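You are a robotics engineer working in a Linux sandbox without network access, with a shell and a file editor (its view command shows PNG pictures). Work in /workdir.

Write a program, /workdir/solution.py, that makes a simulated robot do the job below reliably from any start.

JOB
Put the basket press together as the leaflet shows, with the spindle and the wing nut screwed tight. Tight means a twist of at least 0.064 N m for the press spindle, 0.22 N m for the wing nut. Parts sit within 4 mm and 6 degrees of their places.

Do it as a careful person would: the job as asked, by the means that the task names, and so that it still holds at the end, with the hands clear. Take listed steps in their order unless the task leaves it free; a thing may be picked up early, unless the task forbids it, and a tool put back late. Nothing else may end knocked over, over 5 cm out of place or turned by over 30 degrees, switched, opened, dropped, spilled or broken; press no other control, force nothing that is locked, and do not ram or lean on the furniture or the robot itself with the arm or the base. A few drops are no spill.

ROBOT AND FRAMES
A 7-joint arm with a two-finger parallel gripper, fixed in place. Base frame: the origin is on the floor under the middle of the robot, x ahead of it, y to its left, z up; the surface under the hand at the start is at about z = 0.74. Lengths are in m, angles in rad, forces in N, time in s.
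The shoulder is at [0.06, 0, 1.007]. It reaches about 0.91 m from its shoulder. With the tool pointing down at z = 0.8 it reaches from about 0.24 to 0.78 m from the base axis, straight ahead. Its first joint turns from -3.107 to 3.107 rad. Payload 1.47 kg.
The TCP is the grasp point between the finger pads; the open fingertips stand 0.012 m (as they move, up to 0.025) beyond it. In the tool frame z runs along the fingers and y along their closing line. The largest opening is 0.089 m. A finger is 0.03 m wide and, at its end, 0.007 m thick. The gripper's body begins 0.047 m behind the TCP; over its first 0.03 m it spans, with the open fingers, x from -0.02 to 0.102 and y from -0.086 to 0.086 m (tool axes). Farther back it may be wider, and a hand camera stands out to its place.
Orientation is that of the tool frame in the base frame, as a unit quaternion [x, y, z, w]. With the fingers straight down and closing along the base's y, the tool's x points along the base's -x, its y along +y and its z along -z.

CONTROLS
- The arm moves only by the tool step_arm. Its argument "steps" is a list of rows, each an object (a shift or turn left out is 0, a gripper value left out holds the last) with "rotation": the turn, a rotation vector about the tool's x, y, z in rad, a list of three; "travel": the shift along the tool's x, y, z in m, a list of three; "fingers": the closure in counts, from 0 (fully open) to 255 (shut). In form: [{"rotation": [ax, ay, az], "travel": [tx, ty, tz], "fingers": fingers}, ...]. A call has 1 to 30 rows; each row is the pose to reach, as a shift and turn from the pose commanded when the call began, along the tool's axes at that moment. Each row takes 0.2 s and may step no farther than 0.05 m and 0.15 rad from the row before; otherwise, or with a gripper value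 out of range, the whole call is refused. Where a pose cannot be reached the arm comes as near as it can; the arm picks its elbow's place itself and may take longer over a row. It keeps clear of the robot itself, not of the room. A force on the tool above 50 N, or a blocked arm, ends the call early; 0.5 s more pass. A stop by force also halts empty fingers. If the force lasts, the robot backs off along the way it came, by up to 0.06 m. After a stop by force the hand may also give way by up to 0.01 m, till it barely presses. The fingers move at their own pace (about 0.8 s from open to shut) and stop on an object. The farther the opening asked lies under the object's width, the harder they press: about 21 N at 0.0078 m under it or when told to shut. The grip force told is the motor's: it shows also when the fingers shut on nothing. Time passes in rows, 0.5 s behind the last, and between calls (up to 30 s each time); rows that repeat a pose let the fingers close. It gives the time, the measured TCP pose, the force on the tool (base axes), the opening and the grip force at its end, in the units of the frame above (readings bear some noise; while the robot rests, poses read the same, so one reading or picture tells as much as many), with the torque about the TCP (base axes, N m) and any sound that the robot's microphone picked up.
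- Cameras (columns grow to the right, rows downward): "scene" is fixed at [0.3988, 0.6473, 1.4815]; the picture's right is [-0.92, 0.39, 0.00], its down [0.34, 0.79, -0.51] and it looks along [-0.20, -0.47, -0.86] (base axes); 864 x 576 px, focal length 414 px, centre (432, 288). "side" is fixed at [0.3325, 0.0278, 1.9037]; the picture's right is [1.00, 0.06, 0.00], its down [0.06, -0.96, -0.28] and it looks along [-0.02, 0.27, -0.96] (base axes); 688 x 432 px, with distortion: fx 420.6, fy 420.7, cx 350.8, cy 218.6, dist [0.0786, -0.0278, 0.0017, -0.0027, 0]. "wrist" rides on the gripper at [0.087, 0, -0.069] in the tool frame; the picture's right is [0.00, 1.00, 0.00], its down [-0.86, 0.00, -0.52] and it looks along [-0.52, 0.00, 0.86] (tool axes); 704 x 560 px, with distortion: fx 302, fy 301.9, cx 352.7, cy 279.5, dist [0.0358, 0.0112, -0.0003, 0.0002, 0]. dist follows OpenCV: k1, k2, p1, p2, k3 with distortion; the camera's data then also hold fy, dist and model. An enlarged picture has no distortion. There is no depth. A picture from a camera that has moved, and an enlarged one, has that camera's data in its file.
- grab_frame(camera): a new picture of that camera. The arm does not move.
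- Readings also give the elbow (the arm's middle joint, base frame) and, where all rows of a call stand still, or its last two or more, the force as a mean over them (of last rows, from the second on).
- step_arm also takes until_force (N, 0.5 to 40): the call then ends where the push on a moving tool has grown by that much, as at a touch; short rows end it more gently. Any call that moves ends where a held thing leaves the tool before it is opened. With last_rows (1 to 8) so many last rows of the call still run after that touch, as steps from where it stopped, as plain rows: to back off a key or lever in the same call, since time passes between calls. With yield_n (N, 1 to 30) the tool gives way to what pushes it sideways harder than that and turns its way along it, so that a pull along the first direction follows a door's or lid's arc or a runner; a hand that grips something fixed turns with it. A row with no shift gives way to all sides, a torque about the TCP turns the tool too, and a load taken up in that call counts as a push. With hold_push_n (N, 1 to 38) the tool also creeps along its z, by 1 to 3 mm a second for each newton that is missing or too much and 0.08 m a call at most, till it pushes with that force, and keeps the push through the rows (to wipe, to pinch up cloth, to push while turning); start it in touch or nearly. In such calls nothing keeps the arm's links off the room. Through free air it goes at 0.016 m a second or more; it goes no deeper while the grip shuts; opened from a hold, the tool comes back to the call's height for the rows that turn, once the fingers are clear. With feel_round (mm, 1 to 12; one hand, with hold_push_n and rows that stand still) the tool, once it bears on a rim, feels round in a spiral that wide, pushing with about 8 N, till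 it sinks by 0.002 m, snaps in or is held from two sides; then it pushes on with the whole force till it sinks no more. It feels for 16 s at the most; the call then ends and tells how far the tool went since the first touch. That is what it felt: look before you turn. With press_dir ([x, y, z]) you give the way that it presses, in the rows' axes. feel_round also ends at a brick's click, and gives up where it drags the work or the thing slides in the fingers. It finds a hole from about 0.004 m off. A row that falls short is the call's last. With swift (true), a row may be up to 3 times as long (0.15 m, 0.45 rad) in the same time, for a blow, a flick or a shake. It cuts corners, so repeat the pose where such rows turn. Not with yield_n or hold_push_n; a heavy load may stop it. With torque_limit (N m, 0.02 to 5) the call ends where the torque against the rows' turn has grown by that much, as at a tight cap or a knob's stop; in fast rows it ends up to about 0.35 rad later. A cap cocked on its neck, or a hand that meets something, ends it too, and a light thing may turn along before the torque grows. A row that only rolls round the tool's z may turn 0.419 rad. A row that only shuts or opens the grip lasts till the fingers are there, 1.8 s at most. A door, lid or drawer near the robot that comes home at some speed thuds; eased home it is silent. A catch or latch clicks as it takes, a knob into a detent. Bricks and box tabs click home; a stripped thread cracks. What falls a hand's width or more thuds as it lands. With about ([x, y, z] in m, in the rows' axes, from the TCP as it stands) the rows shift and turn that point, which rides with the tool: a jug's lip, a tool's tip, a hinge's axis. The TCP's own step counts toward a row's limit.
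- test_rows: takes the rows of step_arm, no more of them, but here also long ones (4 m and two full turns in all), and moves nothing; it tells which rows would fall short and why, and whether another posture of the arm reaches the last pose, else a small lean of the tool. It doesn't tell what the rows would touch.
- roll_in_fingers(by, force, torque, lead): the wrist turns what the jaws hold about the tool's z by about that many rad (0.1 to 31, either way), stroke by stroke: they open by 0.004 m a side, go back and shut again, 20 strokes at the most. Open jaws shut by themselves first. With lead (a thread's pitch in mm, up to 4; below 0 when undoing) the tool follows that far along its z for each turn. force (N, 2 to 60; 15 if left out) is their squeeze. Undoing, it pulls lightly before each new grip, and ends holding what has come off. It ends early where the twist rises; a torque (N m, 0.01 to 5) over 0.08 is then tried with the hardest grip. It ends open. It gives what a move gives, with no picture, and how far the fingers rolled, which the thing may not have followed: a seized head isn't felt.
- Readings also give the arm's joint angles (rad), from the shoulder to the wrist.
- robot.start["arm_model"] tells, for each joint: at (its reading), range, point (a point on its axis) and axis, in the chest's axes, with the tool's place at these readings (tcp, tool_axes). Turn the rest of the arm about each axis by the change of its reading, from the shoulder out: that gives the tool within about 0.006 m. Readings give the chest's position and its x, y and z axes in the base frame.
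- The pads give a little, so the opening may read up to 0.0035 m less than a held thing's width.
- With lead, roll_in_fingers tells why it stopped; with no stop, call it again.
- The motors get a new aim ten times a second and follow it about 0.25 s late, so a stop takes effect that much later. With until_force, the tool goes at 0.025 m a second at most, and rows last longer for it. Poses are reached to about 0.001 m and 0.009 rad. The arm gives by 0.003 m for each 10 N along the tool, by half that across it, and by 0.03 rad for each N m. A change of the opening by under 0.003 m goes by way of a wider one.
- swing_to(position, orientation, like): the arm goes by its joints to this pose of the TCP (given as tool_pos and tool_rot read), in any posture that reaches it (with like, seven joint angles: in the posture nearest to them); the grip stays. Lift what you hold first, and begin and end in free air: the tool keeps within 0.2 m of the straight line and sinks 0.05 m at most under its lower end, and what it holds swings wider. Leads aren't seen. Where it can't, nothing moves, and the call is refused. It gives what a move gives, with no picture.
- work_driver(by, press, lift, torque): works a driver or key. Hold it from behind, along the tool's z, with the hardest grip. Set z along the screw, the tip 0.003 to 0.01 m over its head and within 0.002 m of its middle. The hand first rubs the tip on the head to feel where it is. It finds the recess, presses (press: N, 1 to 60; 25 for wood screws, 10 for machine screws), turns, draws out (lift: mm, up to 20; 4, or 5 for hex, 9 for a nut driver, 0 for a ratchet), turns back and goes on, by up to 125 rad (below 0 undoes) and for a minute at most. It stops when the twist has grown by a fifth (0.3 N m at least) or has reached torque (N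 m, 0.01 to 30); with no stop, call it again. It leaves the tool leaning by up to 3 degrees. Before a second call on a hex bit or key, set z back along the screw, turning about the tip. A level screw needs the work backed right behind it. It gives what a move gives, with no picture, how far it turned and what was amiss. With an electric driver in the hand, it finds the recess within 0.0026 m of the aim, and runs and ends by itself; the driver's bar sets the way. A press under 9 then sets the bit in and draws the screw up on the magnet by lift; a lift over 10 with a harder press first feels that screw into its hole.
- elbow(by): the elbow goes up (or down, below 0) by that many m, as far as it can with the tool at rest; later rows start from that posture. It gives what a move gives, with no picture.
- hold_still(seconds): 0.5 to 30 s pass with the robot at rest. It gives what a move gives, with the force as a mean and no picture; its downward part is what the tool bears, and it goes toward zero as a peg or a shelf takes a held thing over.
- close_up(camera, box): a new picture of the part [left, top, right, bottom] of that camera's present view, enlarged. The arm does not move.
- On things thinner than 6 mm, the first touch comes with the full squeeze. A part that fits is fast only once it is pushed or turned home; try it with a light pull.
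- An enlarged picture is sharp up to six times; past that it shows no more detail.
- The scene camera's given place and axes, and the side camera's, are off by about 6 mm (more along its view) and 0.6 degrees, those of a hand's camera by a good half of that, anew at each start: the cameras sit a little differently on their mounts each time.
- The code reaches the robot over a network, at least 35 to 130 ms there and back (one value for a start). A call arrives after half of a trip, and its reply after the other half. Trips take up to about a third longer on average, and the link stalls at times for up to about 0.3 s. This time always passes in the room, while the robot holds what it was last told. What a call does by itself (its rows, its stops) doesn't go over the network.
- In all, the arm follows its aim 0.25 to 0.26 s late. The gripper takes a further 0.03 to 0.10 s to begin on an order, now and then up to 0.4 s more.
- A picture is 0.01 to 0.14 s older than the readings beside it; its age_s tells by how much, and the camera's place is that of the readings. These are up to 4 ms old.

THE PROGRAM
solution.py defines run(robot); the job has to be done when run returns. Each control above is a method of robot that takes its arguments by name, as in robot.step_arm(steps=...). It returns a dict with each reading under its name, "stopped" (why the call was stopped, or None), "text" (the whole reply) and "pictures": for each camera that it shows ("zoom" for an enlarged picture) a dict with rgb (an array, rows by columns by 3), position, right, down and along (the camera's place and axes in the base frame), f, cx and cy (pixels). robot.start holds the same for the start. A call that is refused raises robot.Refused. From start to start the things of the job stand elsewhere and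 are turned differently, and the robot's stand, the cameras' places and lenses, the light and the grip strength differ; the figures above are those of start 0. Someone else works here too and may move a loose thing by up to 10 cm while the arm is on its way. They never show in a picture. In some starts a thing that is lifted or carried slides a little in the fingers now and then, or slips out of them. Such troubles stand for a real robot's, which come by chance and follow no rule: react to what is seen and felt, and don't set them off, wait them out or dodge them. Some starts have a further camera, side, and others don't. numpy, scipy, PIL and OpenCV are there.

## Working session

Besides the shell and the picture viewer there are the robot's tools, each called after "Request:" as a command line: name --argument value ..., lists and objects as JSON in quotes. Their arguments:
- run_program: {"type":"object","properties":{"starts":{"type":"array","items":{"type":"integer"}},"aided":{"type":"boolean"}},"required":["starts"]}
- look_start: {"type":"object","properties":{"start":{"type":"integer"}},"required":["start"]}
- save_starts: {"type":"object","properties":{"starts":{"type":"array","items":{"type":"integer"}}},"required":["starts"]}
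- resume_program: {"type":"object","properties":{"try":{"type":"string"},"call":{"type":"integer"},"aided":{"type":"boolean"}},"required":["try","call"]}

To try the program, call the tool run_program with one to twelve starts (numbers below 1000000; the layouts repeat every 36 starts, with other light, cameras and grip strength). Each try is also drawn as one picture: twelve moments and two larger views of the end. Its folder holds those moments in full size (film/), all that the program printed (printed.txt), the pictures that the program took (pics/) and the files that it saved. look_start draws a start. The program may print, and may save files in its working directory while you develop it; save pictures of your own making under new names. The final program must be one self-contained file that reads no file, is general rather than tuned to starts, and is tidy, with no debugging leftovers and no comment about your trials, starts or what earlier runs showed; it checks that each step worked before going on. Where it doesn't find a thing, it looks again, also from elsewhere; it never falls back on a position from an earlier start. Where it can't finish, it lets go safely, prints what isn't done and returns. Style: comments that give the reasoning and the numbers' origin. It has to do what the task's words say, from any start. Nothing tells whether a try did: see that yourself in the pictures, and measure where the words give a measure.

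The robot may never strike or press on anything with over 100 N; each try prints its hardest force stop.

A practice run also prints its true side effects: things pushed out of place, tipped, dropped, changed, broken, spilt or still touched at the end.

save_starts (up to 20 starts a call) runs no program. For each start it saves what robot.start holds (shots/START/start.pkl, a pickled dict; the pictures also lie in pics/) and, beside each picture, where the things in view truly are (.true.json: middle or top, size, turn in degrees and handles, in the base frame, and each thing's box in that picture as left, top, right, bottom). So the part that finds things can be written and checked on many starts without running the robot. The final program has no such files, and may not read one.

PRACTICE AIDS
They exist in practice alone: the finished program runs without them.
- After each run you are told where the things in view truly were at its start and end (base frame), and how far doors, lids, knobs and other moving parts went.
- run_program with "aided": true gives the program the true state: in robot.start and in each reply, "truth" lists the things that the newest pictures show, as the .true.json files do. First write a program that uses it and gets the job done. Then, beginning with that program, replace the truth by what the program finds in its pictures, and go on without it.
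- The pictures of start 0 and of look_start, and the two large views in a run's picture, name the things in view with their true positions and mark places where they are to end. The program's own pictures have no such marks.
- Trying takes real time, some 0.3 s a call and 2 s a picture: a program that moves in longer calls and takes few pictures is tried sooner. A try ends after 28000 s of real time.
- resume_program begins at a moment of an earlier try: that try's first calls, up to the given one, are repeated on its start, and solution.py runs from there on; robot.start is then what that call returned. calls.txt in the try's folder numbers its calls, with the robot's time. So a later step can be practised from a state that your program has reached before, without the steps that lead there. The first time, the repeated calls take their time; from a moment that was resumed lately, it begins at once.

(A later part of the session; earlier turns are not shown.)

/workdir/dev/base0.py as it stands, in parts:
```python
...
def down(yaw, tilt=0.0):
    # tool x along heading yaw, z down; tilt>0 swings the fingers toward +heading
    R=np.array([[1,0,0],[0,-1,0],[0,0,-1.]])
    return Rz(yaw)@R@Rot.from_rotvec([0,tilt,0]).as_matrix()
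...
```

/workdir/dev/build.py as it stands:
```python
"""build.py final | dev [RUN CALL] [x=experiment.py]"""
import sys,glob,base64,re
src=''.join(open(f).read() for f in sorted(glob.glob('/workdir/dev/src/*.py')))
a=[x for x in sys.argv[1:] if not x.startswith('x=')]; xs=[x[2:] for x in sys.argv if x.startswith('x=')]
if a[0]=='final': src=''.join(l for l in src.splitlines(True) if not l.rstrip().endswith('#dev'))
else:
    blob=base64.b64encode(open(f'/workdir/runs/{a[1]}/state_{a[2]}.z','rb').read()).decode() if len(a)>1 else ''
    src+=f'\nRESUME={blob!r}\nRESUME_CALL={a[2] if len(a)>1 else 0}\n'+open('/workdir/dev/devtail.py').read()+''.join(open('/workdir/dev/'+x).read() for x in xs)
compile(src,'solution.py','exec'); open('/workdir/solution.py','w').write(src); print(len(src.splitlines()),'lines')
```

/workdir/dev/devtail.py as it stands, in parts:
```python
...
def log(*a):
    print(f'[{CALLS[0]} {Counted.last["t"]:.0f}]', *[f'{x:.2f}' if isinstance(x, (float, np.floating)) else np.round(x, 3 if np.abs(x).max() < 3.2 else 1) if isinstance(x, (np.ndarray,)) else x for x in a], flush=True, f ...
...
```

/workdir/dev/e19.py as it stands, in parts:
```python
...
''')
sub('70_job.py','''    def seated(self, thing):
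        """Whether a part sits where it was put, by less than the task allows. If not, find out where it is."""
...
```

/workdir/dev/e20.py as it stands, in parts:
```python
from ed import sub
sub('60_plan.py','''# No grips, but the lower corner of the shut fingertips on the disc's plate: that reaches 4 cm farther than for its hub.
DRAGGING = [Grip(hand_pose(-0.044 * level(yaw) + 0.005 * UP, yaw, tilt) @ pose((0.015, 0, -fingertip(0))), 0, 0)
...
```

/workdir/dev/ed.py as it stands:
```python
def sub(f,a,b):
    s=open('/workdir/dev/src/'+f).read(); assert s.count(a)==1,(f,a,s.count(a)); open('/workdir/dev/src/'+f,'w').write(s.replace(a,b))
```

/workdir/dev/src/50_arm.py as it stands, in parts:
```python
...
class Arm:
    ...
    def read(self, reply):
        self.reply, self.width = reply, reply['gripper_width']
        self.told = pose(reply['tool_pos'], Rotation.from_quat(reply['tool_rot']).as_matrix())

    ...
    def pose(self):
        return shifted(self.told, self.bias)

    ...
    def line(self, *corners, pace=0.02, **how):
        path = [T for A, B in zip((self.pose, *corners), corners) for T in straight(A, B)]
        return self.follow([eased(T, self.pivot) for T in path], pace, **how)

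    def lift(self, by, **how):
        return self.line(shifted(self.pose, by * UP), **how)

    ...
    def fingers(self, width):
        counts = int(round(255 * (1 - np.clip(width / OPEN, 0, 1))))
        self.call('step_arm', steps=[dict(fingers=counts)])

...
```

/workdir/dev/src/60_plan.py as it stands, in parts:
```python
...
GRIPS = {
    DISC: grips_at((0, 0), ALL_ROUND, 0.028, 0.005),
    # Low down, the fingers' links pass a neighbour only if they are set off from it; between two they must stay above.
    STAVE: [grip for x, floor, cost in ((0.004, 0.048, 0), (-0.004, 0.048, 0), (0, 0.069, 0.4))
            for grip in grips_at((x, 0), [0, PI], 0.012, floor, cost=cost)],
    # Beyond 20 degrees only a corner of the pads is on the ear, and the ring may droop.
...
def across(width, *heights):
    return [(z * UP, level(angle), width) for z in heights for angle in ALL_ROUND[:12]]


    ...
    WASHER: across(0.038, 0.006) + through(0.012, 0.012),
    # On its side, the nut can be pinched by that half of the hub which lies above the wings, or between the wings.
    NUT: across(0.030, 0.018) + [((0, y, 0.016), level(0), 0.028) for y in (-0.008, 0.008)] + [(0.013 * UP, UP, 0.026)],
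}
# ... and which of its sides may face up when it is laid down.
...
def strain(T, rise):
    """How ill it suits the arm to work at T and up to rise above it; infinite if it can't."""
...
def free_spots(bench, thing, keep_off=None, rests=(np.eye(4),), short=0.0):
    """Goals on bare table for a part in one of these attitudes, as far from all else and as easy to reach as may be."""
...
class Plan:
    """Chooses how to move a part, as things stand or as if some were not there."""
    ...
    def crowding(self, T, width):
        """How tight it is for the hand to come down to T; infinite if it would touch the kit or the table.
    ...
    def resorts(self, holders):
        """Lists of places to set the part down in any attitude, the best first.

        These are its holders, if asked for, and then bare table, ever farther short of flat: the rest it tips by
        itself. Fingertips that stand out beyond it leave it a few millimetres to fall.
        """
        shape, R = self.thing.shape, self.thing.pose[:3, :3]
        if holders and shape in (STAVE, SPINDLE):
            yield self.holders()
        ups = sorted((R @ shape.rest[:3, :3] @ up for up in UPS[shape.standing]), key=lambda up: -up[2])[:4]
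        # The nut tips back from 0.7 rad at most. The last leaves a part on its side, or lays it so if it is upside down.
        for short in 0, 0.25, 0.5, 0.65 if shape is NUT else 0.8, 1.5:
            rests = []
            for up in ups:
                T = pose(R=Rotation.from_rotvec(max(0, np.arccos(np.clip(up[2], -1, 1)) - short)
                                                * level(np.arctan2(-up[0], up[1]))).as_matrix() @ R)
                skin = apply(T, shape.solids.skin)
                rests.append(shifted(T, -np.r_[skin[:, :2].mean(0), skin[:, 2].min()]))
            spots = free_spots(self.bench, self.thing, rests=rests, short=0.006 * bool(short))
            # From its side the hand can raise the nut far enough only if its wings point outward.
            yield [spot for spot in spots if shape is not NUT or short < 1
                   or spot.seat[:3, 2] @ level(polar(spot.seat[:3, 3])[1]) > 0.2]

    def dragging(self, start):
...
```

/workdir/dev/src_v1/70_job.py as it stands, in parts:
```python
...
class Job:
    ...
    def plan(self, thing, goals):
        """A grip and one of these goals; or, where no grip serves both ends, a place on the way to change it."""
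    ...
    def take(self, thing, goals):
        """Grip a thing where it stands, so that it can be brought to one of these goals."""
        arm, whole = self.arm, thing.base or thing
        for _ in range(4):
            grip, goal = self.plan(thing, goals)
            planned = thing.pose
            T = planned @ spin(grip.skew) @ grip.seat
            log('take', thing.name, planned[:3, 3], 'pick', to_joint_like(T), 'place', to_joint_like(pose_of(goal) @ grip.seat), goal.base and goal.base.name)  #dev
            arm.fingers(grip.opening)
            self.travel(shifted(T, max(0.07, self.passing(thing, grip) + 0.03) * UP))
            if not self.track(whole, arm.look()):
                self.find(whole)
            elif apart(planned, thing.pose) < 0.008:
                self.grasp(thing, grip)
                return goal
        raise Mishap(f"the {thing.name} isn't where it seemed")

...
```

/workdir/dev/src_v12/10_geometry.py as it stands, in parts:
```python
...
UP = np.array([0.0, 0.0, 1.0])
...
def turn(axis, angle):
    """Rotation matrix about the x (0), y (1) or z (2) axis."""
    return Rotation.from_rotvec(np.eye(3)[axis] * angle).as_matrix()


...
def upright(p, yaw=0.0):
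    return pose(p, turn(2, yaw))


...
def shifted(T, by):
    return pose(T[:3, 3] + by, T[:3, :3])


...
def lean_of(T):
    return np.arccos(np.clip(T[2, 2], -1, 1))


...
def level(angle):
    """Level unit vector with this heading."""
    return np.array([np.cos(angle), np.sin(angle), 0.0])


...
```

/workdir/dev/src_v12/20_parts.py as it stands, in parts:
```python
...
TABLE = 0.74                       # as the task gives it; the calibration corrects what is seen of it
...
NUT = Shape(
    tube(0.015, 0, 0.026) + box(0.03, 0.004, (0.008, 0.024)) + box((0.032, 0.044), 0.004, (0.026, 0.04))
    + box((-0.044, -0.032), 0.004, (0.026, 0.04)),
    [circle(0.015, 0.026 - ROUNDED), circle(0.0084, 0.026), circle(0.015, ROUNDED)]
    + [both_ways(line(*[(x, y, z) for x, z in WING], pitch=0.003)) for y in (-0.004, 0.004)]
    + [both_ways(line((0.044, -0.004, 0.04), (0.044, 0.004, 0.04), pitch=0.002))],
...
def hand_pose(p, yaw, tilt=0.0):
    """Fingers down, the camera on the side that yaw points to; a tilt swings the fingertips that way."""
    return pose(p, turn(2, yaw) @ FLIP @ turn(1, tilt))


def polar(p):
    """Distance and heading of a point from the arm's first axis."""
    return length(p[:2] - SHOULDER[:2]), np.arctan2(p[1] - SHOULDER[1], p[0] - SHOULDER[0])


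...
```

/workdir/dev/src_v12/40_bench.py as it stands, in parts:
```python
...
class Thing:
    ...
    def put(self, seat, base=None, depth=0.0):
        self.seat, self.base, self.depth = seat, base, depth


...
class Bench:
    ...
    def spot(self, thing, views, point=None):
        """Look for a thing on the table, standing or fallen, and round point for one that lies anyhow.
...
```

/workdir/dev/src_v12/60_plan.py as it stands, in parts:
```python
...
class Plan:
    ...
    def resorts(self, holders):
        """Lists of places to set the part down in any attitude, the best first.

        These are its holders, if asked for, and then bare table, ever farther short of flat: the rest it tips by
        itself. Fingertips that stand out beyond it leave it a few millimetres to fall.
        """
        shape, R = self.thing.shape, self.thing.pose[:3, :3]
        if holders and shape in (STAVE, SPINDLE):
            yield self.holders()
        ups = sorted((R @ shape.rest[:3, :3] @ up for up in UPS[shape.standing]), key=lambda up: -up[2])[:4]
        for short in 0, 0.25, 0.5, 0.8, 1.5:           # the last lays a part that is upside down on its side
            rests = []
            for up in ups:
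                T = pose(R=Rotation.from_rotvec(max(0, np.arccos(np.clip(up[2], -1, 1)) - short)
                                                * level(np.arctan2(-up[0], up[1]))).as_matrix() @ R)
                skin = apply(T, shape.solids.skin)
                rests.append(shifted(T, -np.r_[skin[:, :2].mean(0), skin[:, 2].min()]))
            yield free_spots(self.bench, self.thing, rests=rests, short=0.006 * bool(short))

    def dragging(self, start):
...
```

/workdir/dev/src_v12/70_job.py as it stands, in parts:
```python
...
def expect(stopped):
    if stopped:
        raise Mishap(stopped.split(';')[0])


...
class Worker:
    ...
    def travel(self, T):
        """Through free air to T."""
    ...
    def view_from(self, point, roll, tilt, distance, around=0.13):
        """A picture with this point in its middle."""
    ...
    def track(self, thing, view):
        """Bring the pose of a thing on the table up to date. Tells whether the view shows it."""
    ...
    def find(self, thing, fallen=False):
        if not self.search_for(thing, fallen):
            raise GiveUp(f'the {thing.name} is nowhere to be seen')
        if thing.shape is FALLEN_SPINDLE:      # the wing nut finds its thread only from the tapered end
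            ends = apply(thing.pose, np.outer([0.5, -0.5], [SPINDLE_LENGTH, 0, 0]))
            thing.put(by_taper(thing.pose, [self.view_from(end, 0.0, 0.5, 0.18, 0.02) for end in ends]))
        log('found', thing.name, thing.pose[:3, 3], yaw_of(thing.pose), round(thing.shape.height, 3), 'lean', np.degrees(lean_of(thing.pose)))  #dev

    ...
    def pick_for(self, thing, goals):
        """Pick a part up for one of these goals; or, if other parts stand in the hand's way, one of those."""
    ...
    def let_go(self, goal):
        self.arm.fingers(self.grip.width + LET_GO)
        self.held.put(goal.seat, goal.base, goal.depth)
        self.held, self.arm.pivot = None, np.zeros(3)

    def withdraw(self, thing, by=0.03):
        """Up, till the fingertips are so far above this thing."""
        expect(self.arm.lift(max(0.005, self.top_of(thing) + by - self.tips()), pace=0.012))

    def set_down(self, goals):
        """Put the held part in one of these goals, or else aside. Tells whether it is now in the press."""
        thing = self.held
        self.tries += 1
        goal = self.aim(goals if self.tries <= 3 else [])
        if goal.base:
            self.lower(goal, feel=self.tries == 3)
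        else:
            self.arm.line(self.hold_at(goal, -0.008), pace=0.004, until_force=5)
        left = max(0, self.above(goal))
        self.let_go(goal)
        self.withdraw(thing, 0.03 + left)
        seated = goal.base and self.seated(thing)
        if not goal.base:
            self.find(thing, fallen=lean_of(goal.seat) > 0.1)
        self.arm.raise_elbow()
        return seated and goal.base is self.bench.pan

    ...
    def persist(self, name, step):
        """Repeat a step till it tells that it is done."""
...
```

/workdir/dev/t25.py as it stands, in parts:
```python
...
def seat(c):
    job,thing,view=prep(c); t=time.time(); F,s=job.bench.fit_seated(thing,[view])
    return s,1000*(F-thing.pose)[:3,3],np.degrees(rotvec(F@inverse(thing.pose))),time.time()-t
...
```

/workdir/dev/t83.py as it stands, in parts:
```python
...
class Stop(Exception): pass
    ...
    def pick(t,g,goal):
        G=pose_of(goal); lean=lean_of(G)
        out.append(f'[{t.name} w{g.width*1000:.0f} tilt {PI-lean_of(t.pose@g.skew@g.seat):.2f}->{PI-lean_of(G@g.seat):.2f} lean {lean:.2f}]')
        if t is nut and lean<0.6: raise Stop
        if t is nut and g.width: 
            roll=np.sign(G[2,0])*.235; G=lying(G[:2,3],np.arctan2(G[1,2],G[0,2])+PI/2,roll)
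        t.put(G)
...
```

View /workdir/dev/a.jpg

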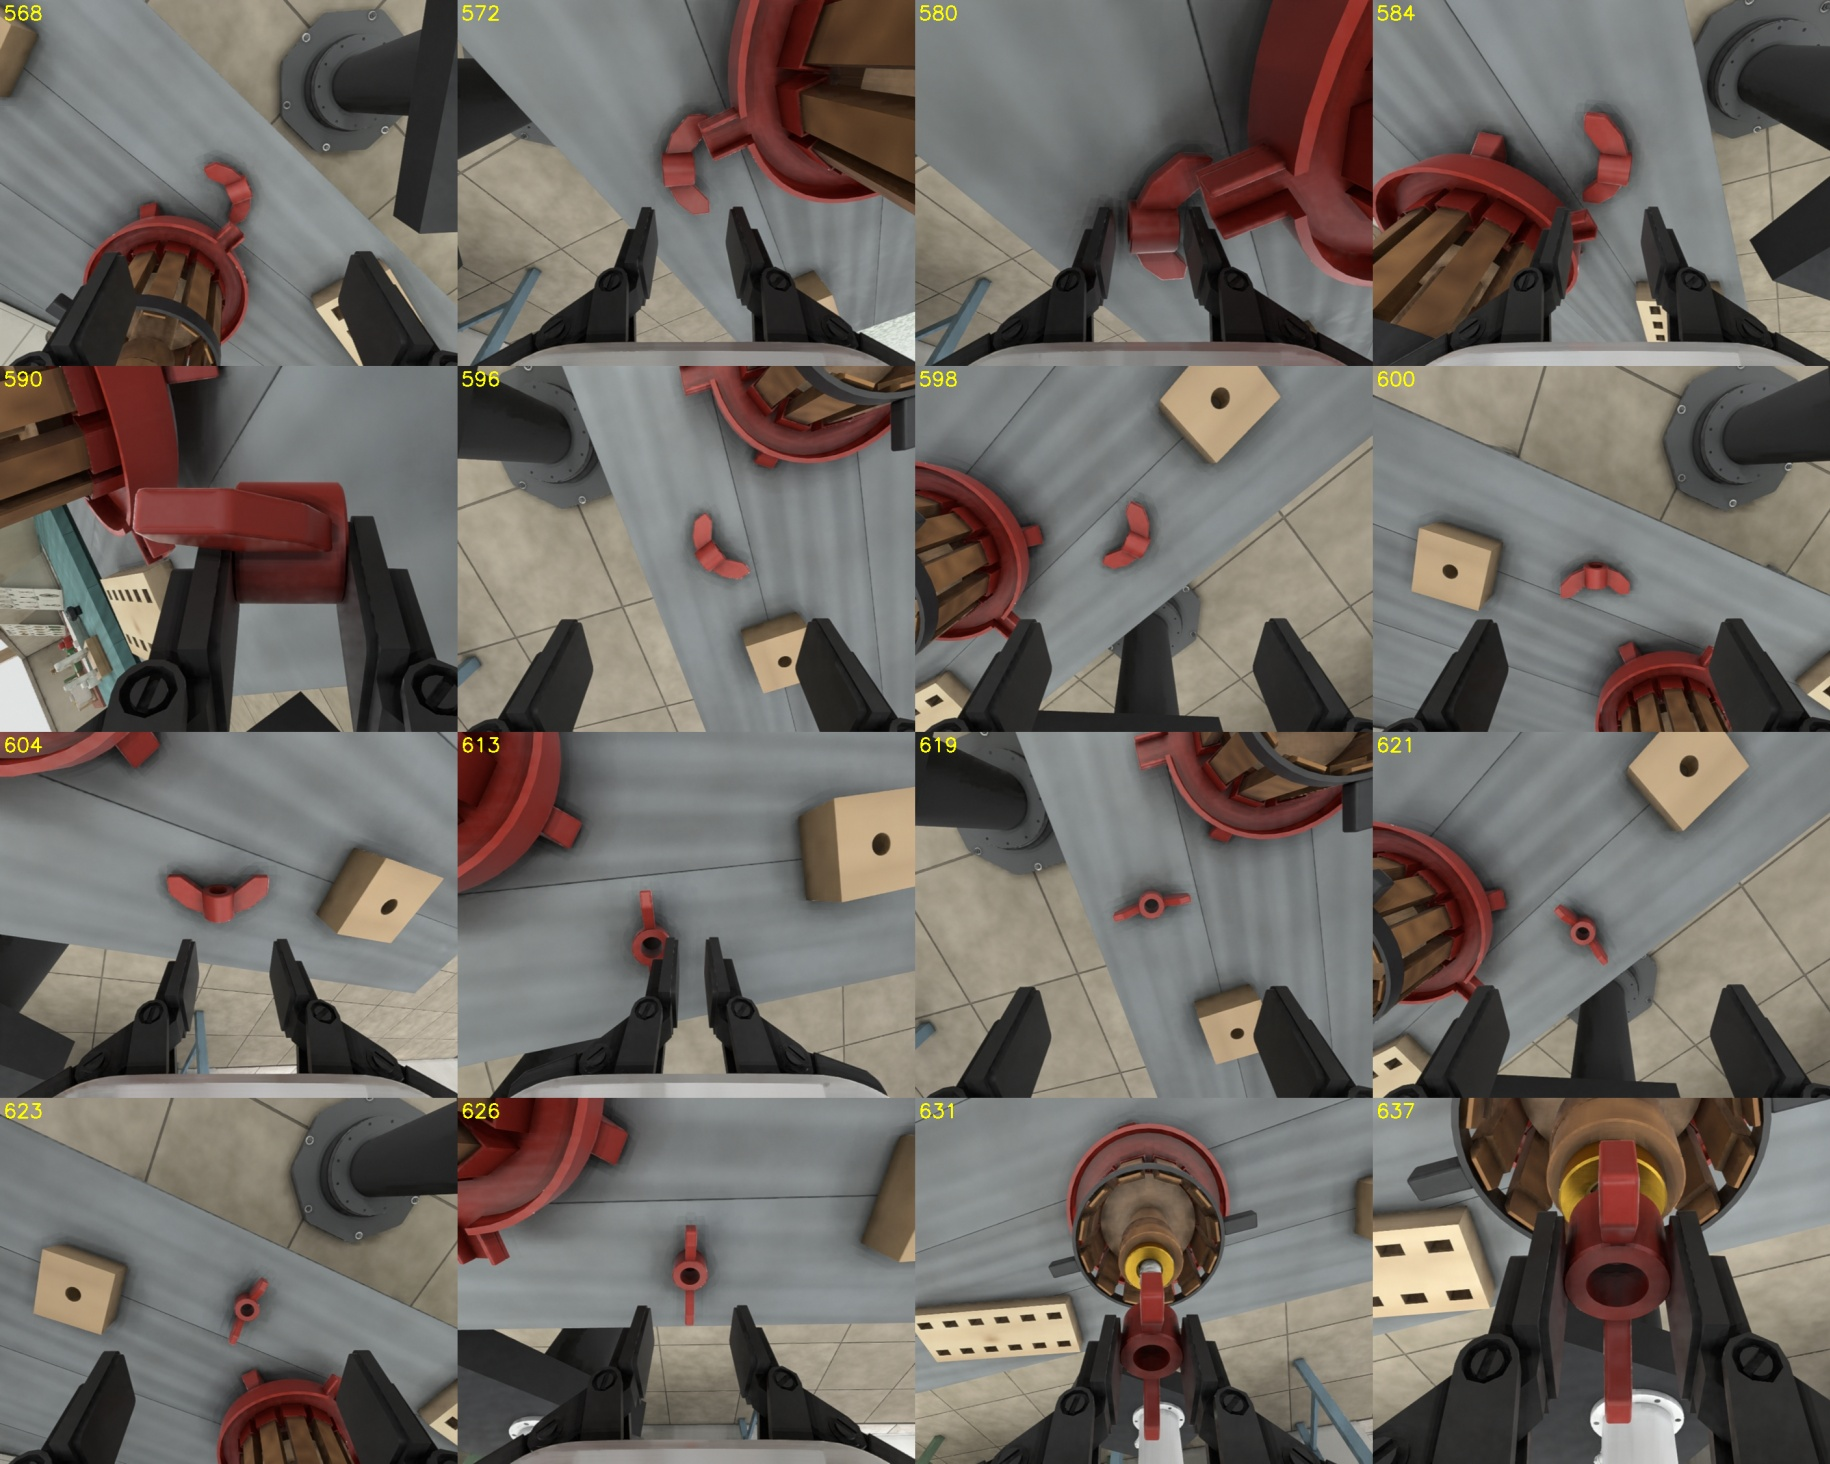

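```bash
cd /workdir/dev; cat > x14.py <<'E'

def experiment(job, goal):
    b, arm, nut = job.bench, job.arm, job.bench.nut
    rng = np.random.default_rng(SEED)
    job.find(nut, fallen=True)
    for k in range(5):
        n = [0]
        def raised():
            if lean_of(nut.pose) < 0.1 and not job.held: return True
            n[0] += 1
            if not job.held: job.pick_for(nut, [])
            job.set_down([])
        try: job.persist('raise', raised)
        except GiveUp as why: print('LOST', why); return
        print('round', k, 'moves', n[0]); log('ROUND', k, n[0])
        if k == 4: break
        # lay it on its side
        spots = free_spots(b, nut); plan = Plan(b, nut)
        grip = min(GRIPS[NUT], key=lambda g: strain(nut.pose @ g.seat, 0) + plan.crowding(nut.pose @ g.seat, g.opening))
        job.pick(nut, grip, spots[0])
        xy = spots[0].seat[:2, 3]
        T = hand_pose((*xy, TABLE + 0.06), polar(spots[0].seat[:3, 3])[1] + rng.uniform(-2, 2))
        job.travel(T); T2 = T @ pose(R=turn(0, rng.choice([-0.95, 0.95]))); arm.line(shifted(T2, -0.015 * UP))
        arm.fingers(0.06); arm.line(arm.pose @ pose(-0.05 * UP)); arm.lift(0.04)
        nut.put(upright((*xy, TABLE))); job.held = None; arm.pivot = np.zeros(3)
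        job.find(nut, fallen=True)
SEED = 1
E
python3 build.py dev 054_start266 509 x=x14.py
```

```text
2382 lines
```

Request:
resume_program --try "054_start266" --call 509

```text
start 266: the program ran to its end; ended at 1828 s after 331 calls; force stops 0; side effects: none; picture: runs/058_start266/film.png
truly, at the start (base frame, m): press pan middle [0.491, 0.251, 0.773], turned -48.0 degrees; oak stave middle [0.094, 0.479, 0.801], turned -58.0 degrees; oak stave middle [0.119, 0.44, 0.801], turned -58.0 degrees; oak stave middle [0.143, 0.401, 0.801], turned -58.0 degrees; oak stave middle [0.168, 0.362, 0.801], turned -58.0 degrees; oak stave middle [0.193, 0.323, 0.801], turned -58.0 degrees; oak stave middle [0.217, 0.284, 0.801], turned -58.0 degrees; oak stave middle [0.148, 0.513, 0.801], turned -58.0 degrees; oak stave middle [0.173, 0.474, 0.801], turned -58.0 degrees; oak stave middle [0.198, 0.435, 0.801], turned -58.0 degrees; oak stave middle [0.222, 0.396, 0.801], turned -58.0 degrees; oak stave middle [0.247, 0.358, 0.801], turned -58.0 degrees; oak stave middle [0.272, 0.319, 0.801], turned -58.0 degrees; press hoop middle [0.372, 0.536, 0.747], turned -14.0 degrees; drain disc middle [0.83, 0.063, 0.752], turned 119.0 degrees; press follower middle [0.706, 0.154, 0.777], turned 35.0 degrees
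truly, at the end (base frame, m): press pan middle [0.494, 0.251, 0.773], turned -47.0 degrees; oak stave middle [0.455, 0.214, 0.84], turned 134.0 degrees; oak stave middle [0.514, 0.197, 0.84], turned -167.0 degrees; oak stave middle [0.541, 0.212, 0.84], turned -137.0 degrees; oak stave middle [0.518, 0.316, 0.84], turned 163.0 degrees; oak stave middle [0.56, 0.272, 0.84], turned -77.0 degrees; oak stave middle [0.545, 0.299, 0.84], turned 133.0 degrees; oak stave middle [0.44, 0.242, 0.84], turned -77.0 degrees; oak stave middle [0.483, 0.198, 0.84], turned 163.0 degrees; oak stave middle [0.441, 0.274, 0.84], turned -107.0 degrees; oak stave middle [0.457, 0.302, 0.84], turned -137.0 degrees; oak stave middle [0.486, 0.318, 0.84], turned -167.0 degrees; oak stave middle [0.559, 0.239, 0.84], turned -107.0 degrees; press hoop middle [0.499, 0.259, 0.887], turned -44.0 degrees; drain disc middle [0.5, 0.257, 0.797], turned 148.0 degrees; press follower middle [0.501, 0.256, 0.846], turned 80.0 degrees
raise: stopped in row 2: the held thing left the tool
raise: stopped in row 2: the held thing left the tool
raise: stopped in row 3: the held thing left the tool
raise: the wing nut doesn't sit in the fingers as it was taken
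round 0 moves 9
round 1 moves 0
round 2 moves 0
round 3 moves 0
raise: stopped in row 15: the held thing left the tool
raise: stopped in row 2: the held thing left the tool
round 4 moves 3
```

```bash
cd /workdir; cut -c1-220 runs/058_start266/log.txt | grep -v "anyhow\|== \| way \|track"
```

```text
[516 997] found wing nut [0.389 0.134 0.754] -1.46 0.04 lean 89.33
[516 997] take wing nut [0.389 0.134 0.754] pick [ 0.368  0.382  0.768  1.522 -0.012 -0.07   0.   ] place [ 0.601  0.919  0.768 -0.028 -0.921 -0.049  0.   ] None
[524 1032] gripped 26.90 [ 0.455 -0.038 -0.139] [-0.1, -0.2, 0.0] 27.90
[527 1040] in hand wing nut 0.66 [ 7.3 -0.4  3.4] [  0.4 -34.5  -0.2] 26.10
[529 1041] in hand wing nut 0.67 [ 2.266 -1.117  0.355] [-0.2 -9.   1. ] 26.10
[539 1061] found wing nut [0.434 0.454 0.755] 0.63 0.04 lean 91.54
[539 1061] take wing nut [0.434 0.454 0.755] pick [ 0.595  0.852  0.784 -1.575 -0.217  0.069  0.   ] place [ 0.576  0.91   0.776 -0.192 -0.124 -1.034 -0.   ] None
[547 1091] gripped 26.00 [-0.544 -0.195  1.372] [-1.4, -2.4, 3.3] 26.30
[548 1092] !! step_arm ['stopped in row 2: the held thing left the tool; the commanded pose is now the measured one']
[548 1092] MISHAP raise stopped in row 2: the held thing left the tool 16.40 [0.452 0.447 0.793] [-0.5, -0.9, -0.4]
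[559 1110] found wing nut [0.434 0.454 0.755] -2.05 0.04 lean 90.78
[559 1110] take wing nut [0.434 0.454 0.755] pick [ 0.587  0.859  0.768 -0.034  0.014  0.     0.   ] place [ 0.603  0.92   0.768 -0.095 -0.921 -0.    -0.   ] None
[567 1142] gripped 26.40 [-0.673  0.543 -0.369] [0.3, -0.1, 0.0] 28.20
[570 1145] in hand wing nut 0.65 [-0.343 -0.89   0.619] [-0.099 -2.228 -0.036] 26.40
[580 1166] found wing nut [0.438 0.472 0.755] 1.09 0.04 lean 90.55
[580 1166] take wing nut [0.438 0.472 0.755] pick [ 0.604  0.874  0.768 -0.058  0.01   0.    -0.   ] place [ 0.602  0.919  0.768 -0.104 -0.921 -0.    -0.   ] None
[588 1198] gripped 26.30 [-0.262 -0.082 -0.464] [-0.7, -1.2, -0.5] 28.20
[591 1202] in hand wing nut 0.60 [ 0.072 -0.97   1.635] [-0.  -3.8  1.2] 26.30
[593 1203] in hand wing nut 0.62 [-0.217  0.027  0.194] [ 0.023  0.14  -0.007] 26.30
[603 1223] found wing nut [0.44  0.468 0.754] -2.04 0.04 lean 91.00
[603 1223] take wing nut [0.44  0.468 0.754] pick [ 0.602  0.868  0.768 -0.03   0.018  0.    -0.   ] place [ 0.603  0.92   0.768 -0.083 -0.921 -0.    -0.   ] None
[609 1252] gripped 27.10 [-0.062 -0.385  0.208] [0.3, 0.4, -0.1] 28.30
[612 1256] in hand wing nut 0.62 [ 0.596 -0.77   0.05 ] [-0.2   -1.408  1.658] 27.10
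[622 1277] found wing nut [0.437 0.476 0.755] -2.47 0.04 lean 91.11
[623 1290] take wing nut [0.437 0.476 0.755] pick [ 0.615  0.872  0.783 -1.535 -0.245  0.068  0.   ] place [ 0.576  0.91   0.776 -0.148 -0.14  -1.028 -0.   ] None
[631 1305] gripped 26.50 [0.25  0.092 0.576] [0.6, -1.6, 2.9] 27.40
[632 1306] !! step_arm ['stopped in row 2: the held thing left the tool; the commanded pose is now the measured one']
[632 1306] MISHAP raise stopped in row 2: the held thing left the tool 16.10 [0.455 0.472 0.796] [0.2, 0.7, 0.1]
[643 1324] found wing nut [0.433 0.48  0.755] 1.05 0.04 lean 91.53
[643 1324] take wing nut [0.433 0.48  0.755] pick [ 0.603  0.881  0.784 -1.547  0.146  0.069  0.   ] place [ 0.573  0.983  0.776  0.009  0.084 -1.03  -0.   ] None
[648 1352] gripped 26.20 [ 0.377 -0.562  1.439] [-1.5, -1.7, 3.9] 27.10
[650 1354] !! step_arm ['stopped in row 3: the held thing left the tool; the commanded pose is now the measured one']
[650 1354] MISHAP raise stopped in row 3: the held thing left the tool 18.30 [0.435 0.469 0.824] [-1.0, 0.3, 0.1]
[655 1359] in hand wing nut -0.07 [ 0.836  0.402 -0.324] [-0.045 -0.413  0.039] 15.80
[655 1359] MISHAP raise the wing nut doesn't sit in the fingers as it was taken 15.80 [0.375 0.478 0.825] [0.2, -1.2, -0.2]
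[661 1368] swing from [ 1.225  0.529 -0.356  2.45  -0.29  -0.881  0.342] [ 1.182  0.016 -0.307  1.609 -2.794 -0.524  2.817]
[662 1372] swung to [ 0.983  0.216  0.01   1.089 -0.005  1.838  0.002] None
[668 1384] found wing nut [0.441 0.483 0.754] 1.05 0.04 lean 91.05
[668 1384] take wing nut [0.441 0.483 0.754] pick [ 0.612  0.877  0.783 -1.519  0.116 -0.    -0.   ] place [ 0.572  0.983  0.775  0.016  0.068 -1.091 -0.   ] None
[676 1414] gripped 26.80 [-0.275  0.471  0.914] [0.4, -0.3, 2.2] 27.80
[679 1419] in hand wing nut 0.89 [-0.474  0.731  0.079] [1.788 1.566 0.6  ] 26.80
[684 1431] swing from [ 1.89   1.121 -1.175  2.379 -0.415 -1.182  1.145] [ 2.234  0.592 -1.922  1.84  -1.646 -0.899  2.014]
[685 1437] swung to [ 1.063  0.213 -0.099  1.094  0.019  1.833 -0.012] None
[691 1449] found wing nut [0.386 0.492 0.74 ] 2.61 0.04 lean 0.00
[691 1449] ROUND 0 9
[691 1449] take wing nut [0.386 0.492 0.74 ] pick [ 0.59   0.986  0.777 -1.517  0.     0.    -0.   ] place [ 0.596  1.156  0.777  1.986  0.     0.    -0.   ] None
[699 1472] gripped 30.00 [-0.091 -0.704 -0.175] [1.2, -0.7, 0.2] 27.90
[712 1498] found wing nut [0.263 0.558 0.74 ] 1.20 0.04 lean 0.00
[712 1498] ROUND 1 0
[712 1498] take wing nut [0.263 0.558 0.74 ] pick [ 0.594  1.222  0.777 -0.025  0.     0.     0.   ] place [ 0.596  1.156  0.777 -1.156  0.     0.     0.   ] None
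[718 1521] gripped 30.00 [ 0.257  0.2   -0.149] [-0.1, 0.4, 0.3] 28.20
[726 1536] swing from [ 0.524  0.48   0.562  2.525 -0.105 -0.71   1.292] [-0.766  0.696  2.094  2.15  -1.007  0.52   2.082]
[727 1540] swung to [ 1.115  0.211  0.04   1.096 -0.012  1.833  0.007] None
[733 1552] found wing nut [0.308 0.581 0.74 ] 2.79 0.04 lean 0.00
[733 1552] ROUND 2 0
[733 1552] take wing nut [0.308 0.581 0.74 ] pick [ 0.632  1.168  0.777 -1.519  0.     0.     0.   ] place [ 0.596  1.156  0.777  1.986  0.     0.    -0.   ] None
[739 1574] gripped 29.80 [ 0.223 -0.11   0.169] [0.2, 0.1, 1.0] 27.50
[747 1592] swing from [ 0.737  0.44   0.22   2.478 -0.464 -0.695 -1.552] [ 0.531  0.065  0.41   1.552 -2.606 -0.712  0.857]
[748 1596] swung to [ 1.065  0.215  0.099  1.093 -0.024  1.836  0.014] None
[754 1608] found wing nut [0.308 0.58  0.74 ] 2.93 0.04 lean 0.00
[754 1608] ROUND 3 0
[754 1608] take wing nut [0.308 0.58  0.74 ] pick [ 0.631  1.167  0.777 -1.373  0.     0.    -0.   ] place [ 0.596  1.156  0.777  1.986  0.     0.    -0.   ] None
[762 1630] gripped 30.10 [ 0.229 -0.436 -0.47 ] [0.6, -0.6, 0.4] 28.20
[775 1654] found wing nut [0.328 0.519 0.754] 0.85 0.04 lean 90.64
[775 1654] take wing nut [0.328 0.519 0.754] pick [ 0.58   1.067  0.784 -1.806  0.021  0.    -0.   ] place [ 0.575  0.898  0.775 -0.054  0.012 -1.082 -0.   ] None
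[783 1682] gripped 26.70 [-0.027 -0.165  0.325] [-0.5, 0.7, 2.4] 27.30
[785 1688] !! step_arm ['stopped in row 15: the held thing left the tool; the commanded pose is now the measured one']
[785 1688] MISHAP raise stopped in row 15: the held thing left the tool 14.00 [0.419 0.449 0.825] [-0.1, 0.0, 0.8]
[791 1697] swing from [ 1.26   0.569 -0.374  2.459 -0.014 -0.927  0.229] [ 1.508 -0.023 -0.51   1.676  2.803 -0.433 -2.768]
[792 1701] swung to [0.887 0.216 0.009 1.087 0.    1.841 0.002] None
[798 1713] found wing nut [0.446 0.496 0.753] 2.52 0.04 lean 81.90
[798 1713] take wing nut [0.446 0.496 0.753] pick [ 0.642  0.906  0.785 -0.022  0.069 -0.07   0.   ] place [ 0.576  0.894  0.777  0.026  0.04  -1.     0.   ] None
[806 1747] gripped 25.60 [ 1.788 -0.067  2.227] [2.0, 0.2, 2.1] 24.20
[807 1748] !! step_arm ['stopped in row 2: the held thing left the tool; the commanded pose is now the measured one']
[807 1748] MISHAP raise stopped in row 2: the held thing left the tool 15.90 [0.455 0.507 0.797] [-0.3, -0.8, 0.2]
[817 1764] found wing nut [0.444 0.498 0.753] 2.68 0.04 lean 88.03
[817 1764] take wing nut [0.444 0.498 0.753] pick [ 0.644  0.902  0.783 -0.04   0.253  0.    -0.   ] place [ 0.573  0.98   0.776  0.027  0.145 -1.043  0.   ] None
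[825 1795] gripped 26.50 [-0.724 -0.298  0.755] [-0.1, -1.3, 0.0] 27.80
[828 1799] in hand wing nut 0.92 [-0.92  -0.61   1.544] [-0.128 -0.394  0.148] 26.50
[833 1811] swing from [-0.07   0.979  1.126  2.454  0.218 -0.878 -0.895] [-1.742  0.272  2.768  2.244  0.424  0.105 -0.428]
[834 1815] swung to [ 0.972  0.209  0.005  1.098  0.002  1.829 -0.003] None
[840 1828] found wing nut [0.385 0.49  0.74 ] 2.73 0.04 lean 0.00
[840 1828] ROUND 4 3
```

```bash
cd /workdir/dev; python3 - <<'E'
from ed import sub
sub('60_plan.py', '''        # The nut tips back from 0.7 rad at most. The last leaves a part on its side, or lays it so if it is upside down.
        for short in 0, 0.25, 0.5, 0.65 if shape is NUT else 0.8, 1.5:
''', '''        for short in 0, 0.25, 0.5, 0.65, 0.8, 1.5:     # the last lays a part that is upside down on its side
''')
sub('60_plan.py', '''            spots = free_spots(self.bench, self.thing, rests=rests, short=0.006 * bool(short))
            # From its side the hand can raise the nut far enough only if its wings point outward.
            yield [spot for spot in spots if shape is not NUT or short < 1
                   or spot.seat[:3, 2] @ level(polar(spot.seat[:3, 3])[1]) > 0.2]
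''', '''            yield free_spots(self.bench, self.thing, rests=rests, short=0.006 * bool(short))
''')
sub('60_plan.py', '''    # On its side, the nut can be pinched by that half of the hub which lies above the wings, or between the wings.
    NUT: across(0.030, 0.018) + [((0, y, 0.016), level(0), 0.028) for y in (-0.008, 0.008)] + [(0.013 * UP, UP, 0.026)],
''', '''    NUT: across(0.030, 0.018) + [(0.013 * UP, UP, 0.026)],         # on its side: with a finger between the wings
''')
sub('70_job.py', '''        self.let_go(goal)
        self.withdraw(thing, 0.03 + left)
''', '''        self.let_go(goal)
        if not goal.base:                      # a finger may be under the part, and going straight up would tip it
            expect(self.arm.line(self.arm.pose @ pose(-0.025 * UP), pace=0.008))
        self.withdraw(thing, 0.03 + left)
''')
s=open('x14.py').read()
s=s.replace("arm.line(shifted(T2, -0.015 * UP))","arm.line(shifted(T2, -0.024 * UP), until_force=4)").replace("arm.fingers(0.06); arm.line(arm.pose @ pose(-0.05 * UP))","arm.fingers(0.04); arm.line(arm.pose @ pose(-0.05 * UP), pace=0.008)").replace('range(5)','range(4)').replace('k == 4','k == 3')
s=s.replace("        print('round'","        job.track(b.pan, job.view_from(b.pan.middle, 0, 0, 0.4))\n        print('round'")
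open('x14.py','w').write(s)
E
python3 build.py dev 054_start266 509 x=x14.py
```

```text
2380 lines
```

Request:
resume_program --try "054_start266" --call 509

```text
start 266: the program ran to its end; ended at 2704 s after 664 calls; force stops 0; side effects: none; picture: runs/059_start266/film.png
truly, at the start (base frame, m): press pan middle [0.491, 0.251, 0.773], turned -48.0 degrees; oak stave middle [0.094, 0.479, 0.801], turned -58.0 degrees; oak stave middle [0.119, 0.44, 0.801], turned -58.0 degrees; oak stave middle [0.143, 0.401, 0.801], turned -58.0 degrees; oak stave middle [0.168, 0.362, 0.801], turned -58.0 degrees; oak stave middle [0.193, 0.323, 0.801], turned -58.0 degrees; oak stave middle [0.217, 0.284, 0.801], turned -58.0 degrees; oak stave middle [0.148, 0.513, 0.801], turned -58.0 degrees; oak stave middle [0.173, 0.474, 0.801], turned -58.0 degrees; oak stave middle [0.198, 0.435, 0.801], turned -58.0 degrees; oak stave middle [0.222, 0.396, 0.801], turned -58.0 degrees; oak stave middle [0.247, 0.358, 0.801], turned -58.0 degrees; oak stave middle [0.272, 0.319, 0.801], turned -58.0 degrees; press hoop middle [0.372, 0.536, 0.747], turned -14.0 degrees; drain disc middle [0.83, 0.063, 0.752], turned 119.0 degrees; press follower middle [0.706, 0.154, 0.777], turned 35.0 degrees
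truly, at the end (base frame, m): press pan middle [0.491, 0.252, 0.773], turned -48.0 degrees; oak stave middle [0.45, 0.216, 0.84], turned 132.0 degrees; oak stave middle [0.509, 0.196, 0.84], turned -169.0 degrees; oak stave middle [0.538, 0.211, 0.84], turned -138.0 degrees; oak stave middle [0.516, 0.314, 0.84], turned 162.0 degrees; oak stave middle [0.557, 0.27, 0.84], turned -78.0 degrees; oak stave middle [0.542, 0.298, 0.84], turned 132.0 degrees; oak stave middle [0.437, 0.244, 0.84], turned -78.0 degrees; oak stave middle [0.477, 0.198, 0.84], turned 162.0 degrees; oak stave middle [0.44, 0.276, 0.84], turned -108.0 degrees; oak stave middle [0.457, 0.302, 0.84], turned -138.0 degrees; oak stave middle [0.485, 0.316, 0.84], turned -168.0 degrees; oak stave middle [0.555, 0.238, 0.84], turned -108.0 degrees; press hoop middle [0.499, 0.253, 0.887], turned -46.0 degrees; press follower middle [0.498, 0.257, 0.846], turned 77.0 degrees; pressing block middle [0.497, 0.256, 0.916], turned -68.0 degrees
raise: stopped in row 7: the held thing left the tool
raise: stopped in row 10: the held thing left the tool
LOST too many mishaps with raise
```

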